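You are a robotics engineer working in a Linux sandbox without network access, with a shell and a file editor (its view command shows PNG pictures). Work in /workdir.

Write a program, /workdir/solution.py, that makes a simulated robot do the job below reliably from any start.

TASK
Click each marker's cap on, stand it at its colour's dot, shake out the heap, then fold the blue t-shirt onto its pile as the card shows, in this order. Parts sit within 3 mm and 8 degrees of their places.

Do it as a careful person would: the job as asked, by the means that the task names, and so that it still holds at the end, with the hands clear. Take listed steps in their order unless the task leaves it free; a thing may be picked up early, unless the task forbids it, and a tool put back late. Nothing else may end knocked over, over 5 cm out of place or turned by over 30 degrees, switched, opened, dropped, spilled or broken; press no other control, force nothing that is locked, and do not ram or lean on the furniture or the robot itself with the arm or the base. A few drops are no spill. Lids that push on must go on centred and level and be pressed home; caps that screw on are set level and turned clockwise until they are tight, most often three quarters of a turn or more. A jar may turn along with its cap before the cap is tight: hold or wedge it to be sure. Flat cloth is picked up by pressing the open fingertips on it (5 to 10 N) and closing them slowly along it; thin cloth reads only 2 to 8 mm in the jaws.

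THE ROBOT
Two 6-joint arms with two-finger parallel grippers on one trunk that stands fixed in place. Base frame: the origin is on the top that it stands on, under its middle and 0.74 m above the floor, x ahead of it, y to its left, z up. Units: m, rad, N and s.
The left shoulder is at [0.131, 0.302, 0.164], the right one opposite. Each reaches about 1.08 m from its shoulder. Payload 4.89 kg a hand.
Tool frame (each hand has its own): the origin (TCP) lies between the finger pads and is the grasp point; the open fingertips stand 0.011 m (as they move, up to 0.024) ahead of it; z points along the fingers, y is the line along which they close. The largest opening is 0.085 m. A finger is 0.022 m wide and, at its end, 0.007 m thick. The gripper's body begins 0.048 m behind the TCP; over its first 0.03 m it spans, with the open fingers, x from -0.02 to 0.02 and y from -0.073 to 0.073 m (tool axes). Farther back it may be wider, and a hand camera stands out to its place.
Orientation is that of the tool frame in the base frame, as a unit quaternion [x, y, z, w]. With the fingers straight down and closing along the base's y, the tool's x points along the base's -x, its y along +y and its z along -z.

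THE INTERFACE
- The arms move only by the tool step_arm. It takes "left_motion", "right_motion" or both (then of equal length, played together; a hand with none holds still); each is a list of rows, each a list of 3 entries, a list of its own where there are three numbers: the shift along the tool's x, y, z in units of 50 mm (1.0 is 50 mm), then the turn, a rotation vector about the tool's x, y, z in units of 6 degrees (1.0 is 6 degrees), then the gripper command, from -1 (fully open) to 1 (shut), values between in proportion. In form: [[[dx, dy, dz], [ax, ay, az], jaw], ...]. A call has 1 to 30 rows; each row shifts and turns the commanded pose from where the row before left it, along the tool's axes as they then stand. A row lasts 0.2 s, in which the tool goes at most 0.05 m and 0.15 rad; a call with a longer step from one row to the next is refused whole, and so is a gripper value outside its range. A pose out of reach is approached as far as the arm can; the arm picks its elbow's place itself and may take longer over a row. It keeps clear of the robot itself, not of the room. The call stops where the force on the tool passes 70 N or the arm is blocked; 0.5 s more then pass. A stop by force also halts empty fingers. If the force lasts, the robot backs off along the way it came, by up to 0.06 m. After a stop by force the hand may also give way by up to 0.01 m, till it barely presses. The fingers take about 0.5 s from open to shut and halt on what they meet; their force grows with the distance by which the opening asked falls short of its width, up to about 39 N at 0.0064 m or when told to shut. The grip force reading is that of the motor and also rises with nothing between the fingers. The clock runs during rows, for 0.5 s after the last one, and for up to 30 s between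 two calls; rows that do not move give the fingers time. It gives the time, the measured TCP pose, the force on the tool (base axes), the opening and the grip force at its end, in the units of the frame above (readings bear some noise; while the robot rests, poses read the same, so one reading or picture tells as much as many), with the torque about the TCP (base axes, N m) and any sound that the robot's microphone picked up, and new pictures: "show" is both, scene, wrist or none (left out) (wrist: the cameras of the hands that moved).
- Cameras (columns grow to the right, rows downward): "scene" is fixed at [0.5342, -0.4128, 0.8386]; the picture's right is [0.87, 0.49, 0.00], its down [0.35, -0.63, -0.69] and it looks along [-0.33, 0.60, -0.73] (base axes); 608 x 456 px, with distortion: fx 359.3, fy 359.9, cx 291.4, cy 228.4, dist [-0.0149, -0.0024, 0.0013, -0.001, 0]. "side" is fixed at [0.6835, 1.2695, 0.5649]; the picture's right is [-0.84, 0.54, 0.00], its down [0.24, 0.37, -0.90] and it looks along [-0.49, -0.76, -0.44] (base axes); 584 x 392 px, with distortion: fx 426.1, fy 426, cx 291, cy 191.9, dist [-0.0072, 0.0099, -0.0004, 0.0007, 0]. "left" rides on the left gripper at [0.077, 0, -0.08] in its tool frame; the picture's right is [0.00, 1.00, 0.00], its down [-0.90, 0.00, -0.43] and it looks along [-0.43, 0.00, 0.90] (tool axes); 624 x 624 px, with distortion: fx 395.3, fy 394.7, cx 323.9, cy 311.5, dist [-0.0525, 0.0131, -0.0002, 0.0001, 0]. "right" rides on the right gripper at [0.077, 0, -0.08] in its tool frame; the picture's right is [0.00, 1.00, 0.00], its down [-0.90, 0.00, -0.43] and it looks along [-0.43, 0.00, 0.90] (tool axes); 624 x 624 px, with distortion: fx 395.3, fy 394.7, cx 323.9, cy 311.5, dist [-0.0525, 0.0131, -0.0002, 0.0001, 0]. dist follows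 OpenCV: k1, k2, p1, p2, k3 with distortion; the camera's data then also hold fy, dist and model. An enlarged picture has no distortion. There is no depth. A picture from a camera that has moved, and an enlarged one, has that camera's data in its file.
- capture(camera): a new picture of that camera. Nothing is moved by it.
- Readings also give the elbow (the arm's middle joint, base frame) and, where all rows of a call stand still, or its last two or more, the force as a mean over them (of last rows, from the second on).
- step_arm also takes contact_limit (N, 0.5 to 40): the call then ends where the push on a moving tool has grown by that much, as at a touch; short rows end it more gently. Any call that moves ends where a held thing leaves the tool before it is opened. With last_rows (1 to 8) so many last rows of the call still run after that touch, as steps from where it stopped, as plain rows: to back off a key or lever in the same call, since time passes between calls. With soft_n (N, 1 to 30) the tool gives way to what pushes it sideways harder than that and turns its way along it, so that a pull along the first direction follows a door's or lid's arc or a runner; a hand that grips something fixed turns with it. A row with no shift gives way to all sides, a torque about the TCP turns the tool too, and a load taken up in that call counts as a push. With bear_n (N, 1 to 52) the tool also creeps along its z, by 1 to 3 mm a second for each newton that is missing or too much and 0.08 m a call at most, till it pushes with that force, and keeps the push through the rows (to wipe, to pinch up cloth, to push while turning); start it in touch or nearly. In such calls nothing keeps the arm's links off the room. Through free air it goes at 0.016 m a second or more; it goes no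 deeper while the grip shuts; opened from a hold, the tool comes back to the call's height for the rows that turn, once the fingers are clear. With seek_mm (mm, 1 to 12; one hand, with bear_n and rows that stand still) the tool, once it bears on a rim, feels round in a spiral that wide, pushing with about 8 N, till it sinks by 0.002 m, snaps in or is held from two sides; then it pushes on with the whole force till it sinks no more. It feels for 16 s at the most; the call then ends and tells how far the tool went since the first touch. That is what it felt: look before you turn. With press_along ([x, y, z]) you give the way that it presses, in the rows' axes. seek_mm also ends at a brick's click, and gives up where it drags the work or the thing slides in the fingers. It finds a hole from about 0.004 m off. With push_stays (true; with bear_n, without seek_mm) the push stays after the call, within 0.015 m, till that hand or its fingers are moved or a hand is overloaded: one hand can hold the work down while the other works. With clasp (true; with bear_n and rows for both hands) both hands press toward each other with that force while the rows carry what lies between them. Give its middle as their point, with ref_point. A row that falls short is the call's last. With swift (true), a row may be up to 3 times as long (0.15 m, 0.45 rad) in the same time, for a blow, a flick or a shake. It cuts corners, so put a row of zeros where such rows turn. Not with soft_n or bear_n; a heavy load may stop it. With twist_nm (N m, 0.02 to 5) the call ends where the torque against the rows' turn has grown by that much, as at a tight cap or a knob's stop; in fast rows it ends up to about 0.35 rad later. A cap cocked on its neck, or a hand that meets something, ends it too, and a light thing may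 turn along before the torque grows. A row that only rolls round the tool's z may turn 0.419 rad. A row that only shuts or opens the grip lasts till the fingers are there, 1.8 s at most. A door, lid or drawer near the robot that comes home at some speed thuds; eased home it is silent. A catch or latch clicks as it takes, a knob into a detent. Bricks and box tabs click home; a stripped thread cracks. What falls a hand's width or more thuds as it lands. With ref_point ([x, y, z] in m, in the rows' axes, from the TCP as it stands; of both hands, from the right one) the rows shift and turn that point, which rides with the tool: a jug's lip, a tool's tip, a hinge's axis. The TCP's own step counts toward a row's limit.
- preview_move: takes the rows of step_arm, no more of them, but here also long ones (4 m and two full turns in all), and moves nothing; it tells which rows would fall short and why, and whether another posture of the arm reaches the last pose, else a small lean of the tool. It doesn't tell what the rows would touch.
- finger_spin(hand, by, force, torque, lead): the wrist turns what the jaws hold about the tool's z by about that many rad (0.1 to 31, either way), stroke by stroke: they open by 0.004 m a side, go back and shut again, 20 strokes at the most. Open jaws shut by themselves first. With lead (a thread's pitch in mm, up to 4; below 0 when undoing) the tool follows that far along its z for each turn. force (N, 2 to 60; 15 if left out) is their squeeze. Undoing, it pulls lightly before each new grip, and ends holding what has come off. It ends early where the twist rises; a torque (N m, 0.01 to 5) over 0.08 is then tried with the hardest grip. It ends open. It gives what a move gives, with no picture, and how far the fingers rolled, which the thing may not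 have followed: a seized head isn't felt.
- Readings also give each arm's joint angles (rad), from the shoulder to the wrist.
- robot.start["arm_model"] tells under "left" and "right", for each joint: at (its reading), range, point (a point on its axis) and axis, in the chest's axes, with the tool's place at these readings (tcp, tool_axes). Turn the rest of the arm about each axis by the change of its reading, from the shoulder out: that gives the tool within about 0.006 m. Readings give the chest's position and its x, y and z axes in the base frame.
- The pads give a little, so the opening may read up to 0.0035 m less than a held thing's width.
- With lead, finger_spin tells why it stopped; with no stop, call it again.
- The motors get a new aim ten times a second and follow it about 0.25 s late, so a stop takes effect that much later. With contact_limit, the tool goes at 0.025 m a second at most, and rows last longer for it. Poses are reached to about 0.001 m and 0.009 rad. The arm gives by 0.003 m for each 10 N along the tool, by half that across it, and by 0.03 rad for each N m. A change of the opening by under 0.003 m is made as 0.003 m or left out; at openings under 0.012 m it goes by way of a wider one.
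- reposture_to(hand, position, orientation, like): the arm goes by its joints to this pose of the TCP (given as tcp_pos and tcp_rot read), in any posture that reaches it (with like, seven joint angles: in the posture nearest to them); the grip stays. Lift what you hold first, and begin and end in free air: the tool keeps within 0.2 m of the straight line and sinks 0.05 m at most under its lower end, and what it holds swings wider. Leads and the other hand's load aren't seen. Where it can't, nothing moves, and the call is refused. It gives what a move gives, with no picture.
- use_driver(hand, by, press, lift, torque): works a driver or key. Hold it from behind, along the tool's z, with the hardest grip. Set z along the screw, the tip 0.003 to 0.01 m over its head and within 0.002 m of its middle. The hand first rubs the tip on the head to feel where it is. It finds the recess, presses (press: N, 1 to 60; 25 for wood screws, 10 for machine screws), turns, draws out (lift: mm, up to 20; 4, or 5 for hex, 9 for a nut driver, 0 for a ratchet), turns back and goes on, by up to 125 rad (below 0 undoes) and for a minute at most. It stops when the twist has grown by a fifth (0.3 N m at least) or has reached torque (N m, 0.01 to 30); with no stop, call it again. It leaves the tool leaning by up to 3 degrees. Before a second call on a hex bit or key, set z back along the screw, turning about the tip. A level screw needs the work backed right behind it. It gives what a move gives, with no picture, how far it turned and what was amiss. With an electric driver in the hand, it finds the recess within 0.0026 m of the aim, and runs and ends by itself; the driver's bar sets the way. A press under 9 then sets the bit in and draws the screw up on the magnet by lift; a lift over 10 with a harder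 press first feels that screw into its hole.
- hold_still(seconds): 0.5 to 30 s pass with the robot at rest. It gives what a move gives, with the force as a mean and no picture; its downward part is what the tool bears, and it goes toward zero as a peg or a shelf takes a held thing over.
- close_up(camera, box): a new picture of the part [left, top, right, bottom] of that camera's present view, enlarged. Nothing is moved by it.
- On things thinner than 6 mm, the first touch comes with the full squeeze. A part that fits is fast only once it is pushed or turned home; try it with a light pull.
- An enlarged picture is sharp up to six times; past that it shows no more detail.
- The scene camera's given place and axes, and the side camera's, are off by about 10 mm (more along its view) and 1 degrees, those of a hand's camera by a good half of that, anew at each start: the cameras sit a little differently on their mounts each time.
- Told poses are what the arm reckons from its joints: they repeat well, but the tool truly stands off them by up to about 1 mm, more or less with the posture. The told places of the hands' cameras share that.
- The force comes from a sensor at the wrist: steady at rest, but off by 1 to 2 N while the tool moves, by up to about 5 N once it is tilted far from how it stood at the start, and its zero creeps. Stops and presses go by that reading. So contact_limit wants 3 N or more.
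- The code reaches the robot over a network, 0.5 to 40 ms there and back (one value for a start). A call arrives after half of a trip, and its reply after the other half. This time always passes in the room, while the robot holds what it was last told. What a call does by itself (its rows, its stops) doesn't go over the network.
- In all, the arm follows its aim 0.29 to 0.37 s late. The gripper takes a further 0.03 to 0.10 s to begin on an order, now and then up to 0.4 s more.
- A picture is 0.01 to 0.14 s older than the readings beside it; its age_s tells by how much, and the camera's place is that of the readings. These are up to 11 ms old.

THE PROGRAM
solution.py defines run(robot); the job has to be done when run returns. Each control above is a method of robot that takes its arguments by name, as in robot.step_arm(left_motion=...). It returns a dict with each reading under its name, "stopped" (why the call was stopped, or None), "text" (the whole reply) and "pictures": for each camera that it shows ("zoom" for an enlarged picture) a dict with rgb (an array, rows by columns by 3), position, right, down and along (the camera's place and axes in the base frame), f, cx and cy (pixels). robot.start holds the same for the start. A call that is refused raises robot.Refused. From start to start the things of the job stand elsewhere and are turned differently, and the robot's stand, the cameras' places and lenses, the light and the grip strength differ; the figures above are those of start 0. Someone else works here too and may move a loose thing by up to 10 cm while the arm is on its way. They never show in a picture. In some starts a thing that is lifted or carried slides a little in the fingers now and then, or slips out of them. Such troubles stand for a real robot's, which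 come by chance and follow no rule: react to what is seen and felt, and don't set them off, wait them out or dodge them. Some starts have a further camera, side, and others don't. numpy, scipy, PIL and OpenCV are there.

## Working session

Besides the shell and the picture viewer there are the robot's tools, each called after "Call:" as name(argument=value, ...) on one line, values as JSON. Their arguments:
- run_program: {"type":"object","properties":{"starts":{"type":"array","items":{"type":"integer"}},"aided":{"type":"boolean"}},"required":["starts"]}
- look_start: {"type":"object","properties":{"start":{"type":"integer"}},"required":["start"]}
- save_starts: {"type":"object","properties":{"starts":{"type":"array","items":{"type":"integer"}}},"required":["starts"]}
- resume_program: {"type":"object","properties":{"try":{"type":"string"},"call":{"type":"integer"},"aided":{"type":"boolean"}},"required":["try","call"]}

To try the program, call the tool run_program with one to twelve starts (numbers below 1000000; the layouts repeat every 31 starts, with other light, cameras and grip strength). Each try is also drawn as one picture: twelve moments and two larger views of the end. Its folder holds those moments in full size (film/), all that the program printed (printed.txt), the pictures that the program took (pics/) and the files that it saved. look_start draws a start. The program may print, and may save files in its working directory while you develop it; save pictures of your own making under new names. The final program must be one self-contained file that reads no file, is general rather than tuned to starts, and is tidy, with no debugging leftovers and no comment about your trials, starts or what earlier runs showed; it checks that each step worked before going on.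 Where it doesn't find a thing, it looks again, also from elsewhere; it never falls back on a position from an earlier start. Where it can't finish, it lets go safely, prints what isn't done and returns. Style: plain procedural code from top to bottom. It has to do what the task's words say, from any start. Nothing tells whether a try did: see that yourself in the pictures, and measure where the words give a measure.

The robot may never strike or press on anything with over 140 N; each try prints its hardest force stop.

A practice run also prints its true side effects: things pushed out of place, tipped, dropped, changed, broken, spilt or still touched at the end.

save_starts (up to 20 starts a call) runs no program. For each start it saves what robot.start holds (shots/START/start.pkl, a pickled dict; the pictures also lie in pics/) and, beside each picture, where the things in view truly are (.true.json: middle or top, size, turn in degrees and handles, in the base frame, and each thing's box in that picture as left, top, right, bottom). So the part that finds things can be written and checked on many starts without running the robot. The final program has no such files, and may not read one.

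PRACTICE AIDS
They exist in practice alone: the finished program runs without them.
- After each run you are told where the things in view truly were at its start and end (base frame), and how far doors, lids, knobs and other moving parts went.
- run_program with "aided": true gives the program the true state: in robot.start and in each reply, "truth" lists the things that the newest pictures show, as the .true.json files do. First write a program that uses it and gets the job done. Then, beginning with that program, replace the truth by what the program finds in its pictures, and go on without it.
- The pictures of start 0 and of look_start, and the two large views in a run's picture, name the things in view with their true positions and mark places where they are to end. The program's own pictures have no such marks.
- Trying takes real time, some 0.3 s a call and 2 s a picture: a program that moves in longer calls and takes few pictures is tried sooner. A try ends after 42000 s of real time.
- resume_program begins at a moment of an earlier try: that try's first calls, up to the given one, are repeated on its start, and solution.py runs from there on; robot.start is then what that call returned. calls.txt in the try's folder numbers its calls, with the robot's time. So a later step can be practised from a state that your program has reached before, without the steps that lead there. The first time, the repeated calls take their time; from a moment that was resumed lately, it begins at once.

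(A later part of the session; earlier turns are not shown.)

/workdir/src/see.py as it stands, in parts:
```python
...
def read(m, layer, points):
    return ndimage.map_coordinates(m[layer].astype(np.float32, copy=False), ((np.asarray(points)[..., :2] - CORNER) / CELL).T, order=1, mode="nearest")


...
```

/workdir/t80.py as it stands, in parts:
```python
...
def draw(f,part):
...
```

Call:
run_program(starts=[159,163,164,165,166,174,168,169,176,157,155,184], aided=true)

```text
start 159: the program ran to its end; ended at 686 s after 284 calls; force stops 0; side effects: none; picture: runs/081_start159/film.png
truly, at the start (base frame, m): red marker middle [0.34, -0.021, 0.017], turned 105.0 degrees; yellow marker middle [0.45, -0.021, 0.017], turned 105.0 degrees; green marker middle [0.285, -0.021, 0.017], turned 105.0 degrees; purple marker middle [0.395, -0.021, 0.017], turned 105.0 degrees; red marker cap middle [0.179, -0.015, 0.019], turned -179.0 degrees; yellow marker cap middle [0.12, 0.053, 0.019], turned 173.0 degrees; green marker cap middle [0.21, -0.052, 0.03], turned -90.0 degrees; purple marker cap middle [0.109, -0.055, 0.019], turned 76.0 degrees; blue t-shirt middle [-0.03, 1.029, -0.005], its own corners (two of the hem, then the upper outer ends) [[-0.036, 0.948, -0.038], [-0.053, 1.025, -0.039], [0.069, 1.044, -0.039], [-0.104, 0.97, -0.037]], the middle of its top edge [0.024, 1.12, -0.038], 17% lying open; folded blue t-shirt middle [0.35, 0.181, 0.04], turned 91.0 degrees; folded blue t-shirt middle [0.342, 0.176, 0.019], turned 89.0 degrees; class board middle [0.285, 0.098, 0.011], turned 90.0 degrees; marker block middle [0.127, 0.208, 0.029], turned 90.0 degrees
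truly, at the end (base frame, m): red marker middle [0.34, -0.021, 0.017], turned 105.0 degrees; yellow marker middle [0.45, -0.021, 0.017], turned 105.0 degrees; green marker middle [0.285, -0.021, 0.017], turned 105.0 degrees; purple marker middle [0.394, -0.021, 0.017], turned 105.0 degrees; red marker cap middle [0.179, -0.013, 0.019], turned 99.0 degrees; yellow marker cap middle [0.12, 0.055, 0.019], turned 90.0 degrees; green marker cap middle [0.21, -0.052, 0.03], turned -90.0 degrees; purple marker cap middle [0.107, -0.054, 0.019], turned 157.0 degrees; blue t-shirt middle [0.218, 0.634, 0.012], its own corners (two of the hem, then the upper outer ends) [[0.35, 0.541, 0.014], [0.389, 0.518, 0.002], [0.331, 0.777, 0.009], [0.187, 0.683, 0.007]], the middle of its top edge [0.172, 0.714, 0.012], 52% lying open; folded blue t-shirt middle [0.353, 0.169, 0.04], turned 90.0 degrees; folded blue t-shirt middle [0.344, 0.166, 0.019], turned 88.0 degrees; marker block middle [0.127, 0.208, 0.029], turned 90.0 degrees

start 163: the program ran to its end; ended at 719 s after 295 calls; force stops 0; side effects: none; picture: runs/081_start163/film.png
truly, at the start (base frame, m): red marker middle [0.34, -0.021, 0.017], turned 104.0 degrees; yellow marker middle [0.45, -0.021, 0.017], turned 104.0 degrees; green marker middle [0.285, -0.021, 0.017], turned 104.0 degrees; purple marker middle [0.395, -0.021, 0.017], turned 104.0 degrees; red marker cap middle [0.195, -0.006, 0.019], turned 179.0 degrees; yellow marker cap middle [0.107, 0.014, 0.019], turned -2.0 degrees; green marker cap middle [0.231, -0.048, 0.019], turned 180.0 degrees; purple marker cap middle [0.062, -0.045, 0.01], turned 178.0 degrees; blue t-shirt middle [-0.023, 1.049, -0.005],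 its own corners (two of the hem, then the upper outer ends) [[-0.031, 0.969, -0.038], [-0.045, 1.046, -0.039], [0.077, 1.06, -0.039], [-0.099, 0.993, -0.037]], the middle of its top edge [0.035, 1.139, -0.038], 17% lying open; folded blue t-shirt middle [0.35, 0.181, 0.04], turned 91.0 degrees; folded blue t-shirt middle [0.342, 0.176, 0.019], turned 89.0 degrees; class board middle [0.285, 0.098, 0.011], turned 90.0 degrees
truly, at the end (base frame, m): red marker middle [0.34, -0.021, 0.017], turned 104.0 degrees; yellow marker middle [0.45, -0.021, 0.017], turned 104.0 degrees; green marker middle [0.285, -0.021, 0.017], turned 104.0 degrees; purple marker middle [0.395, -0.021, 0.017], turned 104.0 degrees; red marker cap middle [0.192, -0.006, 0.019], turned -167.0 degrees; yellow marker cap middle [0.109, 0.015, 0.019], turned 44.0 degrees; green marker cap middle [0.228, -0.048, 0.019], turned -166.0 degrees; purple marker cap middle [0.062, -0.045, 0.01], turned 178.0 degrees; blue t-shirt middle [0.246, 0.575, 0.007], its own corners (two of the hem, then the upper outer ends) [[-0.031, 0.674, 0.006], [0.232, 0.823, 0.002], [0.478, 0.566, 0.005], [0.295, 0.647, 0.001]], the middle of its top edge [0.366, 0.378, 0.005], 62% lying open; folded blue t-shirt middle [0.351, 0.179, 0.04], turned 91.0 degrees; folded blue t-shirt middle [0.342, 0.176, 0.019], turned 89.0 degrees; marker block middle [0.127, 0.208, 0.029], turned 90.0 degrees

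start 164: the program ran to its end; ended at 488 s after 207 calls; force stops 0; side effects: none; picture: runs/081_start164/film.png
truly, at the start (base frame, m): red marker middle [0.34, -0.021, 0.017], turned 105.0 degrees; yellow marker middle [0.45, -0.021, 0.017], turned 105.0 degrees; green marker middle [0.285, -0.021, 0.017], turned 105.0 degrees; purple marker middle [0.395, -0.021, 0.017], turned 105.0 degrees; red marker cap middle [0.183, -0.015, 0.018], turned -169.0 degrees; yellow marker cap middle [0.026, 0.076, 0.01], turned -1.0 degrees; green marker cap middle [0.237, -0.048, 0.018], turned 147.0 degrees; purple marker cap middle [0.092, -0.055, 0.018], turned 51.0 degrees; blue t-shirt middle [-0.004, 1.051, -0.005], its own corners (two of the hem, then the upper outer ends) [[-0.005, 0.971, -0.038], [-0.026, 1.046, -0.039], [0.095, 1.071, -0.039], [-0.074, 0.989, -0.037]], the middle of its top edge [0.046, 1.146, -0.038], 17% lying open; folded blue t-shirt middle [0.35, 0.181, 0.04], turned 91.0 degrees; folded blue t-shirt middle [0.342, 0.176, 0.019], turned 89.0 degrees; class board middle [0.285, 0.098, 0.011], turned 90.0 degrees; marker block middle [0.127, 0.208, 0.029], turned 90.0 degrees
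truly, at the end (base frame, m): red marker middle [0.34, -0.021, 0.017], turned 104.0 degrees; yellow marker middle [0.45, -0.021, 0.017], turned 104.0 degrees; green marker middle [0.285, -0.021, 0.017], turned 104.0 degrees; purple marker middle [0.395, -0.021, 0.017], turned 104.0 degrees; red marker cap middle [0.183, -0.016, 0.018], turned -169.0 degrees; yellow marker cap middle [0.026, 0.076, 0.01], turned -1.0 degrees; green marker cap middle [0.237, -0.048, 0.018], turned 147.0 degrees; purple marker cap middle [0.092, -0.055, 0.018], turned 51.0 degrees; blue t-shirt middle [0.364, 0.168, 0.063], its own corners (two of the hem, then the upper outer ends) [[0.259, 0.168, 0.065], [0.254, 0.203, 0.06], [0.37, 0.194, 0.061], [0.317, 0.212, 0.06]], the middle of its top edge [0.244, 0.173, 0.07], 25% lying open; folded blue t-shirt middle [0.351, 0.181, 0.04], turned 94.0 degrees; folded blue t-shirt middle [0.342, 0.176, 0.019], turned 89.0 degrees; class board middle [0.285, 0.098, 0.011], turned 90.0 degrees; marker block middle [0.127, 0.208, 0.029], turned 90.0 degrees

start 165: the program ran to its end; ended at 716 s after 301 calls; force stops 0; side effects: none; picture: runs/081_start165/film.png
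truly, at the start (base frame, m): red marker middle [0.34, -0.021, 0.017], turned 105.0 degrees; yellow marker middle [0.45, -0.021, 0.017], turned 105.0 degrees; green marker middle [0.285, -0.021, 0.017], turned 105.0 degrees; purple marker middle [0.395, -0.021, 0.017], turned 105.0 degrees; red marker cap middle [0.18, -0.014, 0.019], turned -38.0 degrees; yellow marker cap middle [0.118, 0.01, 0.019], turned 107.0 degrees; green marker cap middle [0.236, -0.082, 0.019], turned 177.0 degrees; purple marker cap middle [0.155, -0.065, 0.019], turned -113.0 degrees; blue t-shirt middle [-0.029, 1.059, -0.005], its own corners (two of the hem, then the upper outer ends) [[-0.031, 0.978, -0.038], [-0.052, 1.053, -0.039], [0.069, 1.077, -0.039], [-0.101, 0.996, -0.037]], the middle of its top edge [0.021, 1.152, -0.038], 17% lying open; folded blue t-shirt middle [0.35, 0.181, 0.04], turned 91.0 degrees; folded blue t-shirt middle [0.342, 0.176, 0.019], turned 89.0 degrees; class board middle [0.285, 0.098, 0.011], turned 90.0 degrees
truly, at the end (base frame, m): red marker middle [0.34, -0.021, 0.017], turned 104.0 degrees; yellow marker middle [0.45, -0.021, 0.017], turned 104.0 degrees; green marker middle [0.285, -0.021, 0.017], turned 104.0 degrees; purple marker middle [0.395, -0.021, 0.017], turned 104.0 degrees; red marker cap middle [0.182, -0.013, 0.019], turned 50.0 degrees; yellow marker cap middle [0.115, 0.01, 0.019], turned -168.0 degrees; green marker cap middle [0.236, -0.08, 0.019], turned 95.0 degrees; purple marker cap middle [0.152, -0.065, 0.019], turned 166.0 degrees; blue t-shirt middle [0.309, 0.646, 0.003], its own corners (two of the hem, then the upper outer ends) [[0.366, 0.367, 0.015], [0.538, 0.573, -0.074], [0.428, 0.906, 0.004], [0.136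, 0.653, 0.028]], the middle of its top edge [0.158, 0.799, 0.002], 91% lying open; folded blue t-shirt middle [0.351, 0.178, 0.04], turned 91.0 degrees; folded blue t-shirt middle [0.342, 0.174, 0.019], turned 88.0 degrees; marker block middle [0.127, 0.208, 0.029], turned 90.0 degrees

start 166: the program ran to its end; ended at 710 s after 284 calls; force stops 0; side effects: none; picture: runs/081_start166/film.png
truly, at the start (base frame, m): red marker middle [0.34, -0.021, 0.017], turned 105.0 degrees; yellow marker middle [0.45, -0.021, 0.017], turned 105.0 degrees; green marker middle [0.285, -0.021, 0.017], turned 105.0 degrees; purple marker middle [0.395, -0.021, 0.017], turned 105.0 degrees; red marker cap middle [0.16, 0.089, 0.019], turned 120.0 degrees; yellow marker cap middle [0.11, 0.078, 0.019], turned -112.0 degrees; green marker cap middle [0.247, -0.061, 0.019], turned 97.0 degrees; purple marker cap middle [0.09, -0.077, 0.019], turned 57.0 degrees; blue t-shirt middle [0.059, 1.055, -0.005], its own corners (two of the hem, then the upper outer ends) [[0.063, 0.974, -0.038], [0.037, 1.048, -0.039], [0.156, 1.081, -0.039], [-0.007, 0.987, -0.037]], the middle of its top edge [0.102, 1.152, -0.038], 17% lying open; folded blue t-shirt middle [0.35, 0.181, 0.04], turned 91.0 degrees; folded blue t-shirt middle [0.342, 0.176, 0.019], turned 89.0 degrees; class board middle [0.285, 0.098, 0.011], turned 90.0 degrees
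truly, at the end (base frame, m): red marker middle [0.34, -0.021, 0.017], turned 105.0 degrees; yellow marker middle [0.45, -0.021, 0.017], turned 105.0 degrees; green marker middle [0.285, -0.021, 0.017], turned 105.0 degrees; purple marker middle [0.395, -0.021, 0.017], turned 105.0 degrees; red marker cap middle [0.158, 0.088, 0.019], turned -152.0 degrees; yellow marker cap middle [0.107, 0.078, 0.019], turned 168.0 degrees; green marker cap middle [0.245, -0.061, 0.019], turned -180.0 degrees; purple marker cap middle [0.089, -0.075, 0.018], turned 124.0 degrees; blue t-shirt middle [0.186, 0.636, 0.006], its own corners (two of the hem, then the upper outer ends) [[0.369, 0.383, 0.003], [0.368, 0.692, 0.007], [0.021, 0.815, 0.004], [0.349, 0.723, 0.005]], the middle of its top edge [0.075, 0.781, 0.006], 56% lying open; folded blue t-shirt middle [0.351, 0.178, 0.04], turned 91.0 degrees; folded blue t-shirt middle [0.342, 0.174, 0.019], turned 88.0 degrees; marker block middle [0.127, 0.208, 0.029], turned 90.0 degrees

start 174: the program ran to its end; ended at 1032 s after 526 calls; force stops 0; side effects: class tee on the floor; picture: runs/081_start174/film.png
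truly, at the start (base frame, m): red marker middle [0.34, -0.021, 0.017], turned 105.0 degrees; yellow marker middle [0.45, -0.021, 0.017], turned 105.0 degrees; green marker middle [0.285, -0.021, 0.017], turned 105.0 degrees; purple marker middle [0.395, -0.021, 0.017], turned 105.0 degrees; red marker cap middle [0.187, 0.008, 0.018], turned -179.0 degrees; yellow marker cap middle [0.1, 0.012, 0.018], turned 61.0 degrees; green marker cap middle [0.213, -0.083, 0.019], turned 45.0 degrees; purple marker cap middle [0.132, -0.085, 0.018], turned 72.0 degrees; blue t-shirt middle [0.072, 1.036, -0.005], its own corners (two of the hem, then the upper outer ends) [[0.07, 0.956, -0.038], [0.049, 1.031, -0.039], [0.17, 1.056, -0.039], [0.001, 0.973, -0.037]], the middle of its top edge [0.121, 1.131, -0.038], 17% lying open; folded blue t-shirt middle [0.35, 0.181, 0.04], turned 91.0 degrees; class board middle [0.285, 0.098, 0.011], turned 90.0 degrees; folded blue t-shirt middle [0.342, 0.176, 0.019], turned 89.0 degrees
truly, at the end (base frame, m): red marker middle [0.34, -0.021, 0.017], turned 105.0 degrees; yellow marker middle [0.45, -0.021, 0.017], turned 105.0 degrees; green marker middle [0.285, -0.021, 0.017], turned 105.0 degrees; purple marker middle [0.395, -0.021, 0.017], turned 105.0 degrees; red marker cap middle [0.187, 0.008, 0.018], turned -180.0 degrees; yellow marker cap middle [0.1, 0.012, 0.018], turned 61.0 degrees; green marker cap middle [0.213, -0.083, 0.019], turned 45.0 degrees; purple marker cap middle [0.132, -0.086, 0.018], turned 72.0 degrees; blue t-shirt middle [0.56, 0.42, -0.715], its own corners (two of the hem, then the upper outer ends) [[0.566, 0.383, -0.738], [0.543, 0.323, -0.737], [0.687, 0.407, -0.737], [0.472, 0.425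, -0.738]], the middle of its top edge [0.548, 0.521, -0.717], 22% lying open; folded blue t-shirt middle [0.35, 0.18, 0.04], turned 91.0 degrees; folded blue t-shirt middle [0.342, 0.176, 0.019], turned 89.0 degrees; class board middle [0.285, 0.098, 0.011], turned 90.0 degrees; rag middle [0.099, 1.264, -0.015], its own corners [[0.035, 1.241, -0.032], [0.099, 1.182, -0.021], [0.046, 1.225, 0.019], [0.112, 1.376, -0.039]], 21% lying open; marker block middle [0.127, 0.208, 0.029], turned 90.0 degrees

start 168: the program ran to its end; ended at 693 s after 281 calls; force stops 0; side effects: class tee is still touched; picture: runs/081_start168/film.png
truly, at the start (base frame, m): red marker middle [0.34, -0.221, 0.017], turned 104.0 degrees; yellow marker middle [0.45, -0.221, 0.017], turned 104.0 degrees; green marker middle [0.285, -0.221, 0.017], turned 104.0 degrees; purple marker middle [0.395, -0.221, 0.017], turned 104.0 degrees; red marker cap middle [0.249, -0.187, 0.019], turned -38.0 degrees; yellow marker cap middle [0.175, -0.146, 0.019], turned 115.0 degrees; green marker cap middle [0.239, -0.286, 0.019], turned -7.0 degrees; purple marker cap middle [0.166, -0.249, 0.019], turned -95.0 degrees; blue t-shirt middle [0.022, 0.857, -0.005], its own corners (two of the hem, then the upper outer ends) [[0.016, 0.776, -0.038], [-0.001, 0.853, -0.039], [0.121, 0.872, -0.039], [-0.052, 0.798, -0.037]], the middle of its top edge [0.076, 0.948, -0.038], 17% lying open; folded blue t-shirt middle [0.35, -0.019, 0.04], turned 91.0 degrees; folded blue t-shirt middle [0.342, -0.024, 0.019], turned 89.0 degrees; class board middle [0.285, -0.102, 0.011], turned 90.0 degrees; marker block middle [0.127, 0.008, 0.029], turned 90.0 degrees
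truly, at the end (base frame, m): red marker middle [0.34, -0.221, 0.017], turned 104.0 degrees; yellow marker middle [0.45, -0.221, 0.017], turned 104.0 degrees; green marker middle [0.285, -0.221, 0.017], turned 104.0 degrees; purple marker middle [0.395, -0.221, 0.017], turned 104.0 degrees; red marker cap middle [0.251, -0.186, 0.019], turned 50.0 degrees; yellow marker cap middle [0.172, -0.147, 0.019], turned -158.0 degrees; green marker cap middle [0.24, -0.283, 0.019], turned 76.0 degrees; purple marker cap middle [0.164, -0.249, 0.019], turned -177.0 degrees; blue t-shirt middle [0.29, 0.479, 0.006], its own corners (two of the hem, then the upper outer ends) [[0.349, 0.302, 0.002], [0.217, 0.254, 0.008], [0.037, 0.604, 0.006], [0.548, 0.531, -0.028]], the middle of its top edge [0.31, 0.663, 0.002], 75% lying open; rag middle [0.099, 1.064, -0.015], its own corners [[0.035, 1.041, -0.032], [0.099, 0.982, -0.021], [0.046, 1.025, 0.019], [0.112, 1.176, -0.039]], 21% lying open; folded blue t-shirt middle [0.35, -0.02, 0.04], turned 91.0 degrees

start 169: the program ran to its end; ended at 706 s after 267 calls; force stops 0; side effects: none; picture: runs/081_start169/film.png
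truly, at the start (base frame, m): red marker middle [0.34, -0.221, 0.017], turned 105.0 degrees; yellow marker middle [0.45, -0.221, 0.017], turned 105.0 degrees; green marker middle [0.285, -0.221, 0.017], turned 105.0 degrees; purple marker middle [0.395, -0.221, 0.017], turned 105.0 degrees; red marker cap middle [0.21, -0.182, 0.03], turned -90.0 degrees; yellow marker cap middle [0.149, -0.137, 0.019], turned 156.0 degrees; green marker cap middle [0.192, -0.266, 0.019], turned 11.0 degrees; purple marker cap middle [0.176, -0.231, 0.019], turned -56.0 degrees; blue t-shirt middle [-0.017, 0.86, -0.005], its own corners (two of the hem, then the upper outer ends) [[-0.024, 0.78, -0.038], [-0.04, 0.857, -0.039], [0.083, 0.873, -0.039], [-0.092, 0.803, -0.037]], the middle of its top edge [0.039, 0.95, -0.038], 17% lying open; folded blue t-shirt middle [0.35, -0.019, 0.04], turned 91.0 degrees; folded blue t-shirt middle [0.342, -0.024, 0.019], turned 89.0 degrees; class board middle [0.285, -0.102, 0.011], turned 90.0 degrees; marker block middle [0.127, 0.008, 0.029], turned 90.0 degrees
truly, at the end (base frame, m): red marker middle [0.34, -0.221, 0.017], turned 104.0 degrees; yellow marker middle [0.45, -0.221, 0.017], turned 104.0 degrees; green marker middle [0.285, -0.221, 0.017], turned 104.0 degrees; purple marker middle [0.395, -0.221, 0.017], turned 104.0 degrees; red marker cap middle [0.21, -0.182, 0.03], turned -90.0 degrees; yellow marker cap middle [0.149, -0.134, 0.019], turned 71.0 degrees; green marker cap middle [0.192, -0.264, 0.019], turned 92.0 degrees; purple marker cap middle [0.175, -0.233, 0.019], turned -144.0 degrees; blue t-shirt middle [0.157, 0.549, 0.006], its own corners (two of the hem, then the upper outer ends) [[0.347, 0.294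, 0.011], [0.36, 0.634, 0.002], [0.021, 0.738, -0.03], [0.273, 0.642, 0.012]], the middle of its top edge [-0.006, 0.65, 0.011], 52% lying open; rag middle [0.099, 1.064, -0.015], its own corners [[0.035, 1.041, -0.032], [0.099, 0.982, -0.021], [0.046, 1.025, 0.019], [0.112, 1.176, -0.039]], 21% lying open; folded blue t-shirt middle [0.352, -0.025, 0.04], turned 91.0 degrees

start 176: the program ran to its end; ended at 719 s after 279 calls; force stops 0; side effects: none; picture: runs/081_start176/film.png
truly, at the start (base frame, m): red marker middle [0.34, -0.221, 0.017], turned 105.0 degrees; yellow marker middle [0.45, -0.221, 0.017], turned 105.0 degrees; green marker middle [0.285, -0.221, 0.017], turned 105.0 degrees; purple marker middle [0.395, -0.221, 0.017], turned 105.0 degrees; red marker cap middle [0.192, -0.212, 0.019], turned 143.0 degrees; yellow marker cap middle [0.101, -0.113, 0.019], turned 103.0 degrees; green marker cap middle [0.193, -0.274, 0.019], turned 59.0 degrees; purple marker cap middle [0.079, -0.29, 0.017], turned -152.0 degrees; blue t-shirt middle [0.068, 0.851, -0.005], its own corners (two of the hem, then the upper outer ends) [[0.064, 0.77, -0.038], [0.045, 0.846, -0.039], [0.166, 0.868, -0.039], [-0.005, 0.79, -0.037]], the middle of its top edge [0.119, 0.944, -0.038], 17% lying open; folded blue t-shirt middle [0.35, -0.019, 0.04], turned 91.0 degrees; folded blue t-shirt middle [0.342, -0.024, 0.019], turned 89.0 degrees; class board middle [0.285, -0.102, 0.011], turned 90.0 degrees; marker block middle [0.127, 0.008, 0.029], turned 90.0 degrees
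truly, at the end (base frame, m): red marker middle [0.34, -0.221, 0.017], turned 104.0 degrees; yellow marker middle [0.45, -0.221, 0.017], turned 104.0 degrees; green marker middle [0.285, -0.221, 0.017], turned 104.0 degrees; purple marker middle [0.395, -0.221, 0.017], turned 104.0 degrees; red marker cap middle [0.191, -0.21, 0.019], turned 144.0 degrees; yellow marker cap middle [0.1, -0.111, 0.019], turned 102.0 degrees; green marker cap middle [0.194, -0.272, 0.019], turned 53.0 degrees; purple marker cap middle [0.079, -0.29, 0.016], turned -152.0 degrees; blue t-shirt middle [0.138, 0.56, 0.011], its own corners (two of the hem, then the upper outer ends) [[0.299, 0.576, 0.002], [0.304, 0.304, 0.01], [0.294, 0.649, 0.001], [-0.017, 0.714, 0.018]], the middle of its top edge [0.013, 0.696, 0.002], 42% lying open; rag middle [0.099, 1.064, -0.015], its own corners [[0.035, 1.041, -0.032], [0.098, 0.982, -0.021], [0.045, 1.025, 0.019], [0.112, 1.176, -0.039]], 21% lying open; folded blue t-shirt middle [0.35, -0.02, 0.04], turned 91.0 degrees

start 157: the program ran to its end; ended at 698 s after 273 calls; force stops 0; side effects: none; picture: runs/081_start157/film.png
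truly, at the start (base frame, m): red marker middle [0.39, -0.071, 0.017], turned 105.0 degrees; yellow marker middle [0.5, -0.071, 0.017], turned 105.0 degrees; green marker middle [0.335, -0.071, 0.017], turned 105.0 degrees; purple marker middle [0.445, -0.071, 0.017], turned 105.0 degrees; red marker cap middle [0.225, 0.04, 0.019], turned -49.0 degrees; yellow marker cap middle [0.143, 0.018, 0.019], turned 164.0 degrees; green marker cap middle [0.289, -0.096, 0.019], turned 138.0 degrees; purple marker cap middle [0.189, -0.084, 0.019], turned 59.0 degrees; blue t-shirt middle [0.11, 1.012, -0.005], its own corners (two of the hem, then the upper outer ends) [[0.102, 0.932, -0.038], [0.088, 1.009, -0.039], [0.21, 1.023, -0.039], [0.034, 0.956, -0.037]], the middle of its top edge [0.168, 1.102, -0.038], 17% lying open; folded blue t-shirt middle [0.4, 0.131, 0.04], turned 91.0 degrees; folded blue t-shirt middle [0.392, 0.126, 0.019], turned 89.0 degrees; class board middle [0.335, 0.048, 0.011], turned 90.0 degrees
truly, at the end (base frame, m): red marker middle [0.39, -0.071, 0.017], turned 104.0 degrees; yellow marker middle [0.5, -0.071, 0.017], turned 104.0 degrees; green marker middle [0.335, -0.071, 0.017], turned 104.0 degrees; purple marker middle [0.445, -0.071, 0.017], turned 104.0 degrees; red marker cap middle [0.227, 0.041, 0.019], turned 41.0 degrees; yellow marker cap middle [0.143, 0.021, 0.018], turned 103.0 degrees; green marker cap middle [0.29, -0.094, 0.019], turned 50.0 degrees; purple marker cap middle [0.188, -0.082, 0.019], turned 138.0 degrees; blue t-shirt middle [0.302, 0.536, 0.007], its own corners (two of the hem, then the upper outer ends) [[0.318, 0.733, 0.005], [0.025, 0.652, 0.011], [0.387, 0.678, 0.008], [0.521, 0.446,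 0.005]], the middle of its top edge [0.426, 0.4, 0.002], 53% lying open; folded blue t-shirt middle [0.4, 0.129, 0.04], turned 91.0 degrees; folded blue t-shirt middle [0.392, 0.125, 0.019], turned 89.0 degrees; marker block middle [0.177, 0.158, 0.029], turned 90.0 degrees

start 155: the program ran to its end; ended at 729 s after 312 calls; force stops 0; side effects: none; picture: runs/081_start155/film.png
truly, at the start (base frame, m): red marker middle [0.34, -0.121, 0.017], turned 105.0 degrees; yellow marker middle [0.45, -0.121, 0.017], turned 105.0 degrees; green marker middle [0.285, -0.121, 0.017], turned 105.0 degrees; purple marker middle [0.395, -0.121, 0.017], turned 105.0 degrees; red marker cap middle [0.172, -0.002, 0.019], turned 171.0 degrees; yellow marker cap middle [0.1, -0.115, 0.019], turned -92.0 degrees; green marker cap middle [0.25, -0.17, 0.019], turned -82.0 degrees; purple marker cap middle [0.097, -0.161, 0.019], turned 22.0 degrees; blue t-shirt middle [0.051, 0.949, -0.005], its own corners (two of the hem, then the upper outer ends) [[0.031, 0.87, -0.038], [0.028, 0.948, -0.039], [0.151, 0.946, -0.039], [-0.032, 0.903, -0.037]], the middle of its top edge [0.12, 1.029, -0.038], 17% lying open; folded blue t-shirt middle [0.35, 0.081, 0.04], turned 91.0 degrees; folded blue t-shirt middle [0.342, 0.076, 0.019], turned 89.0 degrees; class board middle [0.285, -0.002, 0.011], turned 90.0 degrees; marker block middle [0.127, 0.108, 0.029], turned 90.0 degrees
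truly, at the end (base frame, m): red marker middle [0.34, -0.121, 0.017], turned 105.0 degrees; yellow marker middle [0.45, -0.121, 0.017], turned 105.0 degrees; green marker middle [0.285, -0.121, 0.017], turned 105.0 degrees; purple marker middle [0.395, -0.121, 0.017], turned 105.0 degrees; red marker cap middle [0.172, 0.0, 0.019], turned 88.0 degrees; yellow marker cap middle [0.098, -0.115, 0.019], turned -175.0 degrees; green marker cap middle [0.248, -0.171, 0.019], turned -167.0 degrees; purple marker cap middle [0.097, -0.158, 0.018], turned 102.0 degrees; blue t-shirt middle [0.352, 0.086, 0.061], its own corners (two of the hem, then the upper outer ends) [[0.245, 0.016, 0.067], [0.252, 0.132, 0.06], [0.333, 0.025, 0.065], [0.318, 0.148, 0.063]], the middle of its top edge [0.237, 0.094, 0.059], 28% lying open; folded blue t-shirt middle [0.351, 0.075, 0.04], turned 91.0 degrees; folded blue t-shirt middle [0.342, 0.073, 0.019], turned 88.0 degrees; class board middle [0.285, -0.002, 0.011], turned 90.0 degrees; marker block middle [0.127, 0.108, 0.029], turned 90.0 degrees

start 184: the program ran to its end; ended at 687 s after 272 calls; force stops 0; side effects: none; picture: runs/081_start184/film.png
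truly, at the start (base frame, m): red marker middle [0.34, -0.171, 0.017], turned 105.0 degrees; yellow marker middle [0.45, -0.171, 0.017], turned 105.0 degrees; green marker middle [0.285, -0.171, 0.017], turned 105.0 degrees; purple marker middle [0.395, -0.171, 0.017], turned 105.0 degrees; red marker cap middle [0.21, -0.132, 0.03], turned -90.0 degrees; yellow marker cap middle [0.147, -0.161, 0.019], turned -10.0 degrees; green marker cap middle [0.245, -0.192, 0.019], turned -134.0 degrees; purple marker cap middle [0.167, -0.244, 0.019], turned 10.0 degrees; blue t-shirt middle [0.07, 0.912, -0.005], its own corners (two of the hem, then the upper outer ends) [[0.069, 0.832, -0.038], [0.048, 0.907, -0.039], [0.168, 0.933, -0.039], [0.0, 0.849, -0.037]], the middle of its top edge [0.119, 1.007, -0.038], 17% lying open; folded blue t-shirt middle [0.35, 0.031, 0.04], turned 91.0 degrees; folded blue t-shirt middle [0.342, 0.026, 0.019], turned 89.0 degrees; class board middle [0.285, -0.052, 0.011], turned 90.0 degrees
truly, at the end (base frame, m): red marker middle [0.34, -0.171, 0.017], turned 104.0 degrees; yellow marker middle [0.45, -0.171, 0.017], turned 104.0 degrees; green marker middle [0.285, -0.171, 0.017], turned 104.0 degrees; purple marker middle [0.395, -0.171, 0.017], turned 104.0 degrees; red marker cap middle [0.21, -0.132, 0.03], turned -90.0 degrees; yellow marker cap middle [0.148, -0.159, 0.019], turned 73.0 degrees; green marker cap middle [0.243, -0.191, 0.019], turned 147.0 degrees; purple marker cap middle [0.167, -0.242, 0.019], turned 91.0 degrees; blue t-shirt middle [0.232, 0.57, 0.005], its own corners (two of the hem, then the upper outer ends) [[-0.036, 0.7, 0.011], [0.203, 0.639, 0.002], [0.328, 0.292, 0.001], [0.318, 0.765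, -0.056]], the middle of its top edge [0.424, 0.558, 0.002], 68% lying open; rag middle [0.099, 1.114, -0.015], its own corners [[0.035, 1.091, -0.032], [0.098, 1.032, -0.021], [0.045, 1.075, 0.019], [0.112, 1.226, -0.039]], 21% lying open; folded blue t-shirt middle [0.35, 0.031, 0.04], turned 91.0 degrees; folded blue t-shirt middle [0.342, 0.026, 0.019], turned 89.0 degrees
```

```bash
cd /workdir && grep -c VERDICT runs/081*/log.txt | tr '\n' ' ' && python lg2.py 081 | cut -c1-330 | sed 's/ \[[a-z_, ]*\]//g' > /tmp/l.txt; wc /tmp/l.txt; head -c 15000 /tmp/l.txt
```

```text
runs/081_start155/log.txt:2 runs/081_start157/log.txt:1 runs/081_start159/log.txt:0 runs/081_start163/log.txt:0 runs/081_start164/log.txt:1 runs/081_start165/log.txt:1 runs/081_start166/log.txt:1 runs/081_start168/log.txt:1 runs/081_start169/log.txt:0 runs/081_start174/log.txt:1 runs/081_start176/log.txt:1 runs/081_start184/log.txt:1   88  866 8002 /tmp/l.txt
== 081_start155 Pl0=59@50 Pr15=23@86 L0.45/0.49 
  <0.00u 86:1.00 92:0.00> Pr30=23,l0=27@133 
  <0.92d 101:1.00 103:1.00> Pr45=20,l45=20@170 chk[0.88 1.00 -0.011 0.014] Pr-15=23,l15=31@199 chk[0.96 1.00 -0.005 0.010] Pr15=55,l15=47@242 neck[ 0.001 -0.003] Pl0=86,r-14=86@300 !on pile [-0.116  0.133 -0.103  0.103] [-0.015  0.004]! H77/91/70/66(17,157) H76/88/68/66(100,36) !STUCK forced 360.4! Pl45=23@402
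  <0.00u 115:0.66 119:0.00> Pr15=23,l15=23@482 
  <0.95d 102:1.00 102:1.00> Pr30=20,l45=23@521 chk[0.91 1.00 -0.010 0.010] Pr-15=23,l-15=27@550 chk[0.95 1.00 -0.010 0.008] Pr15=59,l15=27@592 neck[ 0.002 -0.005] Pl0=101,r-14=97@651 !on pile [-0.112  0.127 -0.103  0.114] [-0.014  0.011]! H71/97/66/66(196,137) H72/87/67/66(193,158) H72/81/66/66(17,13)
== 081_start157 Pl0=36@49 Pr16=23@88 L0.43/0.45 
  <0.00u 99:1.00 80:0.00> Pr15=23,l15=40@134 
  <0.95d 100:1.00 101:1.00> Pr15=50,l45=23@175 chk[0.91 1.00 -0.006 0.014] Pr15=23,l0=56@211 chk[0.88 0.99 -0.001 0.016] Pr0=23,l30=23@245 Pr0=40,l30=43@259 neck[0.006 0.005] Pl-1=83,r-15=89@315 !on pile [-0.119  0.123 -0.109  0.105] [-0.009  0.003]! H74/87/68/60(31,0) !STUCK forced 354.2! Pl46=20@387 Pr15=20@
  <0.00d 106:0.00 84:0.00> Pl0=23@469 Pr15=20@503 L0.52/0.47 
  <0.00u 126:0.00 87:0.00> Pl0=23@550 Pr0=23@584 L0.51/0.53 
  <0.33d 118:0.00 110:0.00> Pl0=23@638 Pr-15=26@669 L0.57/0.55 
  <0.00d 90:0.00 121:0.00>
== 081_start159 Pl-1=45@44 Pr15=24@79 L0.45/0.49 
  <0.00u 90:1.00 71:0.21> Pr30=24,l15=16@132 
  <0.78d 97:1.00 92:1.00> S5,63 S3,10 
  <0.90d 101:1.00 97:1.00> S26,14 S25,23 
  <0.83d 99:1.00 99:1.00> Pr30=19,l15=29@265 
  <0.00u 106:1.00 99:0.32> Pr46=24,l15=16@306 
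  <0.84d 102:1.00 96:1.00> S9,19 S9,6 
  <0.92d 99:1.00 99:1.00> Pr45=29,l45=32@400 chk[0.85 0.96 -0.004 0.020] Pr30=24,l15=40@434 chk[1.00 1.00 -0.004 0.007] Pr30=48,l31=32@474 neck[ 0.006 -0.008] Pl0=88,r-14=80@534 !on pile [-0.122  0.131 -0.107  0.12 ] [-0.017  0.026]! !STUCK the shirt doesnt lie square on the pile 564.4! !STUCK the 
  <0.00u 100:0.00 88:0.00>
== 081_start163 Pl0=48@47 Pr16=24@84 L0.48/0.48 
  <0.00u 97:1.00 75:0.32> Pr15=28,l15=32@130 
  <0.95d 101:1.00 98:1.00> Pr30=24,l45=15@172 chk[0.84 0.95 -0.015 0.019] Pr15=32,l15=32@198 chk[0.78 0.95 -0.004 0.016] Pr17=56,l33=71@238 neck[-0.     0.011] Pl0=76,r-15=112@297 !on pile [-0.122  0.132 -0.098  0.125] [-0.008 -0.003]! !STUCK the shirt doesnt lie square on the pile 328.6! Pl30=52@3
  <0.00d 124:0.36 93:0.00> Pl0=24@441 Pr15=20@468 L0.55/0.54 
  <0.40d 101:0.00 74:0.00> Pl0=20@511 Pr16=20@536 L0.53/0.54 
  <0.34d 96:0.00 78:0.00> Pl0=24@578 Pr15=60@609 L0.55/0.55 
  <0.41d 120:0.00 102:0.00> Pl0=0@656 Pl0=20@665 Pr15=52@694 L0.58/0.56 
  <0.37d 108:0.00 86:0.00>
== 081_start164 Pl0=32@50 Pr0=43@89 L0.49/0.52 
  <0.00u 99:0.89 77:0.55> Pr30=29,l-1=19@136 
  <0.66d 93:1.00 94:1.00> S0,30 S8,50 
  <0.86d 89:0.89 89:1.00> S1,12 
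  <0.89d 87:0.89 89:1.00> 
  <0.90d 90:0.89 89:1.00> Pr15=24,l15=24@251 
  <0.00u 106:0.77 89:0.37> Pr30=19,l14=24@289 
  <0.96d 105:1.00 103:1.00> Pr30=19,l45=29@328 chk[0.88 1.00 -0.010 0.012] Pr30=24,l15=19@357 chk[0.93 1.00 -0.004 0.010] Pr30=53,l31=36@394 neck[-0.007 -0.002] Pl-1=72,r-14=89@446 !on pile [-0.124  0.125 -0.114  0.1  ] [-0.008 -0.013]! H74/85/67/66(188,125)
== 081_start165 Pl0=20@43 Pr15=20@82 L0.46/0.50 
  <0.00u 99:0.66 74:0.55> Pr15=24,l15=28@130 
  <0.90d 104:1.00 103:1.00> S13,0 
  <0.98d 104:1.00 101:1.00> Pr30=24,l59=20@208 chk[0.93 1.00 -0.008 0.010] Pr31=43,l15=36@242 chk[0.88 1.00 -0.002 0.011] Pr30=43,l31=52@281 neck[-0.001 -0.006] Pl-1=92,r-14=92@342 !on pile [-0.111  0.135 -0.101  0.103] [-0.018  0.003]! H76/87/69/65(34,158) !STUCK forced 381.9! Pl30=52@424 Pr15=32@459 L0.40/0.
  <0.00u 99:0.00 126:0.00> Pl0=20@501 Pr30=20@529 L0.58/0.58 
  <0.41d 128:0.00 69:0.00> Pl0=32@574 Pr15=32@600 L0.52/0.53 
  <0.00d 80:0.66 75:0.00> !STUCK the shirts corner isnt where it should be 628.1! 
  <0.00d 80:0.66 97:0.00> Pl0=36@656 Pr31=28@688 L0.40/0.40 
  <0.00u 133:0.66 113:0.66>
== 081_start166 Pl0=44@50 Pr15=44@93 L0.46/0.50 
  <0.00u 89:1.00 68:0.89> Pr15=20,l-30=20@145 
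  <0.95d 100:1.00 99:1.00> Pr46=20,l30=20@197 chk[0.88 0.98 -0.011 0.017] Pr15=27,l15=27@226 chk[0.78 0.94 -0.004 0.016] Pr30=56,l31=64@267 neck[ 0.003 -0.001] Pl-1=84,r-14=100@321 !on pile [-0.113  0.131 -0.104  0.098] [-0.013 -0.   ]! H75/88/64/59(33,158) !STUCK forced 362.0! Pl30=48@404 Pr16=24@444 L0.41/0.
  <0.00u 92:0.00 126:0.00> Pl15=24@492 Pr0=44@524 L0.54/0.56 
  <0.36d 129:0.00 70:0.00> Pl0=24@565 Pr30=52@598 L0.54/0.54 
  <0.00d 82:1.00 75:0.00> !STUCK the shirts corner isnt where it should be 627.1! 
  <0.00d 82:1.00 79:0.00> Pl0=52@657 Pr30=20@684 L0.55/0.54 
  <0.37d 102:0.00 100:0.00>
== 081_start168 Pl0=30@46 Pr15=33@86 L0.46/0.49 
  <0.00u 92:0.89 61:0.00> Pr-30=22,l0=22@133 
  <0.97d 97:0.62 95:0.95> Pr15=22,l58=22@176 chk[0.74 0.82 -0.006 0.038] Pr-15=19,l-15=22@206 chk[0.82 0.94 -0.004 0.025] Pr0=30,l15=30@241 neck[-0.004  0.004] Pl0=89,r-14=100@301 !on pile [-0.115  0.123 -0.105  0.097] [-0.018 -0.002]! H77/90/69/68(16,158) !STUCK forced 339.2! Pl30=19@381 Pr0=22@412 L0.43/0.44
  <0.00d 96:0.00 84:0.00> Pl0=19@461 Pr0=59@497 L0.52/0.50 
  <0.00d 84:0.00 64:0.00> Pl0=22@550 Pr1=59@587 L0.50/0.47 
  <0.00u 107:0.89 77:0.55> Pr15=30,l15=19@633 
  <0.00d 78:0.36 85:0.55> !STUCK the shirts corner isnt where it should be 664.8! 
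  <0.00d 78:0.36 85:0.55> !STUCK an arm cant reach the shirt 678.4! 
  <0.00d 78:0.36 85:0.55>
== 081_start169 Pl0=40@51 Pr15=23@89 L0.47/0.48 
  <0.00u 93:0.85 59:0.00> Pr15=23,l15=17@140 
  <1.00d 97:0.96 97:0.59> Pr15=21,l46=36@184 chk[0.85 0.93 -0.008 0.033] Pr-15=40,l-15=27@217 chk[0.89 0.93 -0.007 0.032] Pr17=63,l15=36@260 neck[-0.005 -0.02 ] Pl-1=88,r-15=71@322 !on pile [-0.127  0.129 -0.107  0.122] [-0.001  0.028]! !STUCK the shirt doesnt lie square on the pile 352.6! Pl30=17@
  <0.00u 113:0.00 74:0.00> Pl0=27@473 Pr-15=27@512 L0.54/0.55 
  <0.00d 125:0.00 65:0.00> Pl0=21@566 Pr0=23@594 L0.53/0.53 
  <0.00d 113:0.00 82:0.00> Pl15=36@642 Pr15=23@673 L0.53/0.51 
  <0.48d 112:0.00 77:0.00>
== 081_start174 Pl0=56@47 Pr15=20@84 L0.45/0.48 
  <0.00u 88:1.00 69:0.55> Pr15=60,l-30=20@136 
  <0.94d 97:1.00 96:1.00> Pr30=44,l59=16@184 chk[0.84 0.96 -0.008 0.018] Pr15=20,l15=44@218 chk[0.94 1.00 -0.006 0.013] Pr17=44,l32=56@261 neck[ 0.007 -0.003] Pl0=88,r-14=100@320 !on pile [-0.114  0.136 -0.099  0.119] [-0.02   0.012]! H73/82/67/67(6,158) !STUCK forced 361.5! Pl30=44@406 Pr15=27@445 L0.39/0.38 
  <0.00u 109:0.00 124:0.00> Pl0=40@495 Pr0=32@529 L0.50/0.52 
  <0.28d 114:0.00 82:0.00> Pl0=44@577 Pr16=52@617 !STUCK the shirt slipped out of the fingers 623.9! !STUCK the arms have no room for a move with the shirt [<lambda>, plan, plan] 631.1! !STUCK the arms have no room for a move with the shirt [<lambda>, plan, plan] 631.1! !STUCK the arms have no room f
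== 081_start176 Pl0=61@54 Pr15=23@90 L0.44/0.48 
  <0.00u 88:1.00 74:0.00> Pr45=23,l0=23@140 
  <1.00d 97:0.85 98:0.62> Pr15=23,l58=23@182 chk[0.82 0.96 -0.011 0.022] Pr-16=19,l-14=30@212 chk[0.92 0.96 -0.004 0.028] Pr15=65,l15=30@257 neck[-0.005 -0.005] Pl0=87,r-14=87@317 !on pile [-0.121  0.117 -0.105  0.105] [-0.008  0.001]! H76/86/67/63(67,0) !STUCK forced 355.9! Pl-15=57@399 Pr15=23@435 L0.40/0.44
  <0.28d 82:0.00 112:0.00> Pl0=68@491 Pr0=19@520 L0.45/0.46 
  <0.36d 96:0.00 80:0.00> Pl0=19@564 Pr-15=23@596 L0.58/0.56 
  <0.00d 119:0.00 60:0.00> Pl0=19@650 Pr15=19@682 L0.52/0.55 
  <0.34d 103:0.00 54:0.00>
== 081_start184 Pl0=44@50 Pr15=30@86 L0.45/0.48 
  <0.00u 95:1.00 85:0.00> Pr-15=37,l15=15@142 
  <0.96d 97:1.00 95:0.89> Pr30=52,l45=30@187 chk[0.88 0.98 -0.008 0.013] Pr-15=41,l-15=48@223 chk[0.86 0.99 -0.004 0.015] Pr30=63,l31=48@271 neck[-0.008 -0.004] Pl0=92,r-14=111@326 !on pile [-0.11   0.123 -0.098  0.103] [-0.018  0.006]! H77/91/72/69(14,157) H76/85/71/69(0,0) !STUCK forced 385.8! Pl30=19@427 Pr
  <0.00u 99:0.00 74:0.00> Pl0=41@520 Pr15=0@552 Pr15=19@560 L0.49/0.49 
  <0.32d 110:0.00 86:0.00> Pl15=41@616 Pr15=37@652 L0.53/0.55 
  <0.00u 106:0.00 62:0.00>
```

```bash
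cd /workdir && cat > t82.py <<'E'
"""stages from the first 'stuck' on, one try per row"""
import re,sys,os
exec(open('t80.py').read().split('for r in sys.argv')[0])
n=int(os.environ.get('PX',200)); rows=[]
for r in sys.argv[1:]:
  for dr in sorted(glob.glob(f'runs/{r}*')):
    log=open(dr+'/log.txt').read()
    parts=re.split(r'\n\[(?:diag|flat|flatter|stuck|strip|one|x|table)\]',log)[1:]
    fs=[f for f in sorted(glob.glob(dr+'/v*.pkl'),key=lambda f:int(re.search(r'/v(\d+)',f).group(1))) if re.search(r'_(diag|flat|flatter|stuck|strip|one|x|table)\.pkl',f)]
    k=next((k for k,f in enumerate(fs) if 'stuck' in f),None)
    if k is None: continue
    N=int(os.environ.get('N',4))
    ims=[draw(f,p) for f,p in list(zip(fs,parts))[k+1:k+1+N]]
    rows.append(np.hstack(ims+[np.zeros((n,n,3),np.uint8)]*(N-len(ims))))
C=int(os.environ.get('C',2)); rows+=[0*rows[0]]*(-len(rows)%C)
cv2.imwrite('tmp/a.png',np.vstack([np.hstack(rows[i:i+C]) for i in range(0,len(rows),C)]))
E
PX=220 python t82.py 081; grep -h "^any" runs/081_start163/log.txt runs/081_start157/log.txt runs/081_start176/log.txt | awk 'NR%4==1||NR%4==2' | cut -c1-50; grep -A12 "slipped" runs/081_start174/log.txt | cut -c1-220 | head -30; grep -B6 "slipped" runs/081_start174/log.txt | cut -c1-250 | head -12
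```

```text
any -1 [0.533 0.84  3.573] -0.5846066779852854
any 1 [0.293 0.329 2.169] 0.3599397590361447
any -1 [0.091 0.316 1.297] -0.47142048670062253
any 1 [0.274 1.013 4.489] -0.054216867469879235
any 1 [0.32  0.501 3.065] -0.28012048192771055
any -1 [-0.109  0.645  5.721] -0.2595837897042718
any -1 [0.618 0.758 3.524] -0.24504810413129605
any 1 [0.285 0.255 1.849] -0.016566265060240917
any -1 [0.107 0.704 5.62 ] 0.6604414261460099
any -1 [-0.04   0.613  5.78 ] -0.5334063526834611
any 1 [-0.01   0.325  0.679] -0.12951807228915657
any -1 [0.207 0.744 4.886] 0.17853231106243134
any -1 [0.153 0.255 1.153] 0.12376779846659375
any 1 [-0.095  0.585  0.067] 0.15286144578313257
any 1 [0.121 0.217 1.674] -0.018675721561969567
any -1 [0.546 0.686 3.48 ] -0.8619934282584887
any 1 [-0.06   0.406  0.385] 0.6604414261460099
any -1 [-0.047  0.266  0.934] -0.13186191284663246
any 1 [-0.148  0.452  0.521] -0.016566265060240917
Setback: the shirt slipped out of the fingers.
STUCK the shirt slipped out of the fingers ['shake_out', 'stretch', 'follow'] 623.9
Setback: the arms have no room for a move with the shirt.
STUCK the arms have no room for a move with the shirt ['<lambda>', 'plan', 'plan'] 631.1
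Setback: the arms have no room for a move with the shirt.
STUCK the arms have no room for a move with the shirt ['<lambda>', 'plan', 'plan'] 631.1
Setback: the arms have no room for a move with the shirt.
STUCK the arms have no room for a move with the shirt ['<lambda>', 'plan', 'plan'] 631.1
Setback: the arms have no room for a move with the shirt.
STUCK the arms have no room for a move with the shirt ['<lambda>', 'plan', 'plan'] 631.1
[stuck] t=653.9 wall=5342 | l [-0.098, 0.899, 0.297] F[-0.8, -0.7, 1.2] w0.0853 | r [0.33, 0.364, 0.375] F[0.0, -0.5, 0.8] w0.0853
   truth stuck {'corners': [[0.687, 0.407, -0.737], [0.577, 0.558, -0.731], [0.465, 0.48, -0.725], [0.474, 0.313, -0.732]], 'top_z': -0.649, 'own_corners': [[0.566, 0.383, -0.738], [0.543, 0.323, -0.737], [0.687, 0.407, 
[stereo] t=660.6 wall=5348 | l [-0.1, 0.901, 0.3] F[-0.6, -0.6, 0.9] w0.0853 | r [0.474, 0.18, 0.273] F[0.4, 1.0, 0.5] w0.0853
   truth stereo {'corners': [[0.687, 0.407, -0.737], [0.577, 0.558, -0.731], [0.465, 0.48, -0.725], [0.474, 0.313, -0.732]], 'top_z': -0.649, 'own_corners': [[0.566, 0.383, -0.738], [0.543, 0.323, -0.737], [0.687, 0.407,
   truth hang {'corners': [[0.44, 0.457, 0.184], [0.4, 0.555, 0.233], [0.298, 0.462, 0.206], [0.306, 0.402, 0.232]], 'top_z': 0.669, 'own_corners': [[0.332, 0.443, 0.314], [0.365, 0.525, 0.146], [0.434, 0.468, 0.163], [0.377, 0.502, 0.617]], 'lies_op
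[tail] t=596.0 wall=4895 | l [0.258, 0.776, 0.171] F[-0.4, -1.1, 1.4] w0.0040 | r [0.369, 0.376, 0.247] F[0.1, -0.4, 1.2] w0.0853
   truth tail {'corners': [[0.466, 0.404, 0.018], [0.261, 0.805, 0.112], [0.254, 0.803, 0.11], [0.284, 0.395, 0.021]], 'top_z': 0.158, 'own_corners': [[0.323, 0.493, 0.014], [0.364, 0.482, 0.002], [0.466, 0.409, 0.008], [0.263, 0.797, 0.098]], 'lies_
press r 1.9 0.0064
press r 6.3 0.0048
[pinch r[37. 16.] cost 7] t=616.6 wall=5132 | l [0.258, 0.775, 0.171] F[-0.2, -0.9, 1.2] w0.0040 | r [0.462, 0.41, 0.03] F[-1.9, 1.4, 10.8] w0.0052
Setback: the shirt slipped out of the fingers.
STUCK the shirt slipped out of the fingers ['shake_out', 'stretch', 'follow'] 623.9
```

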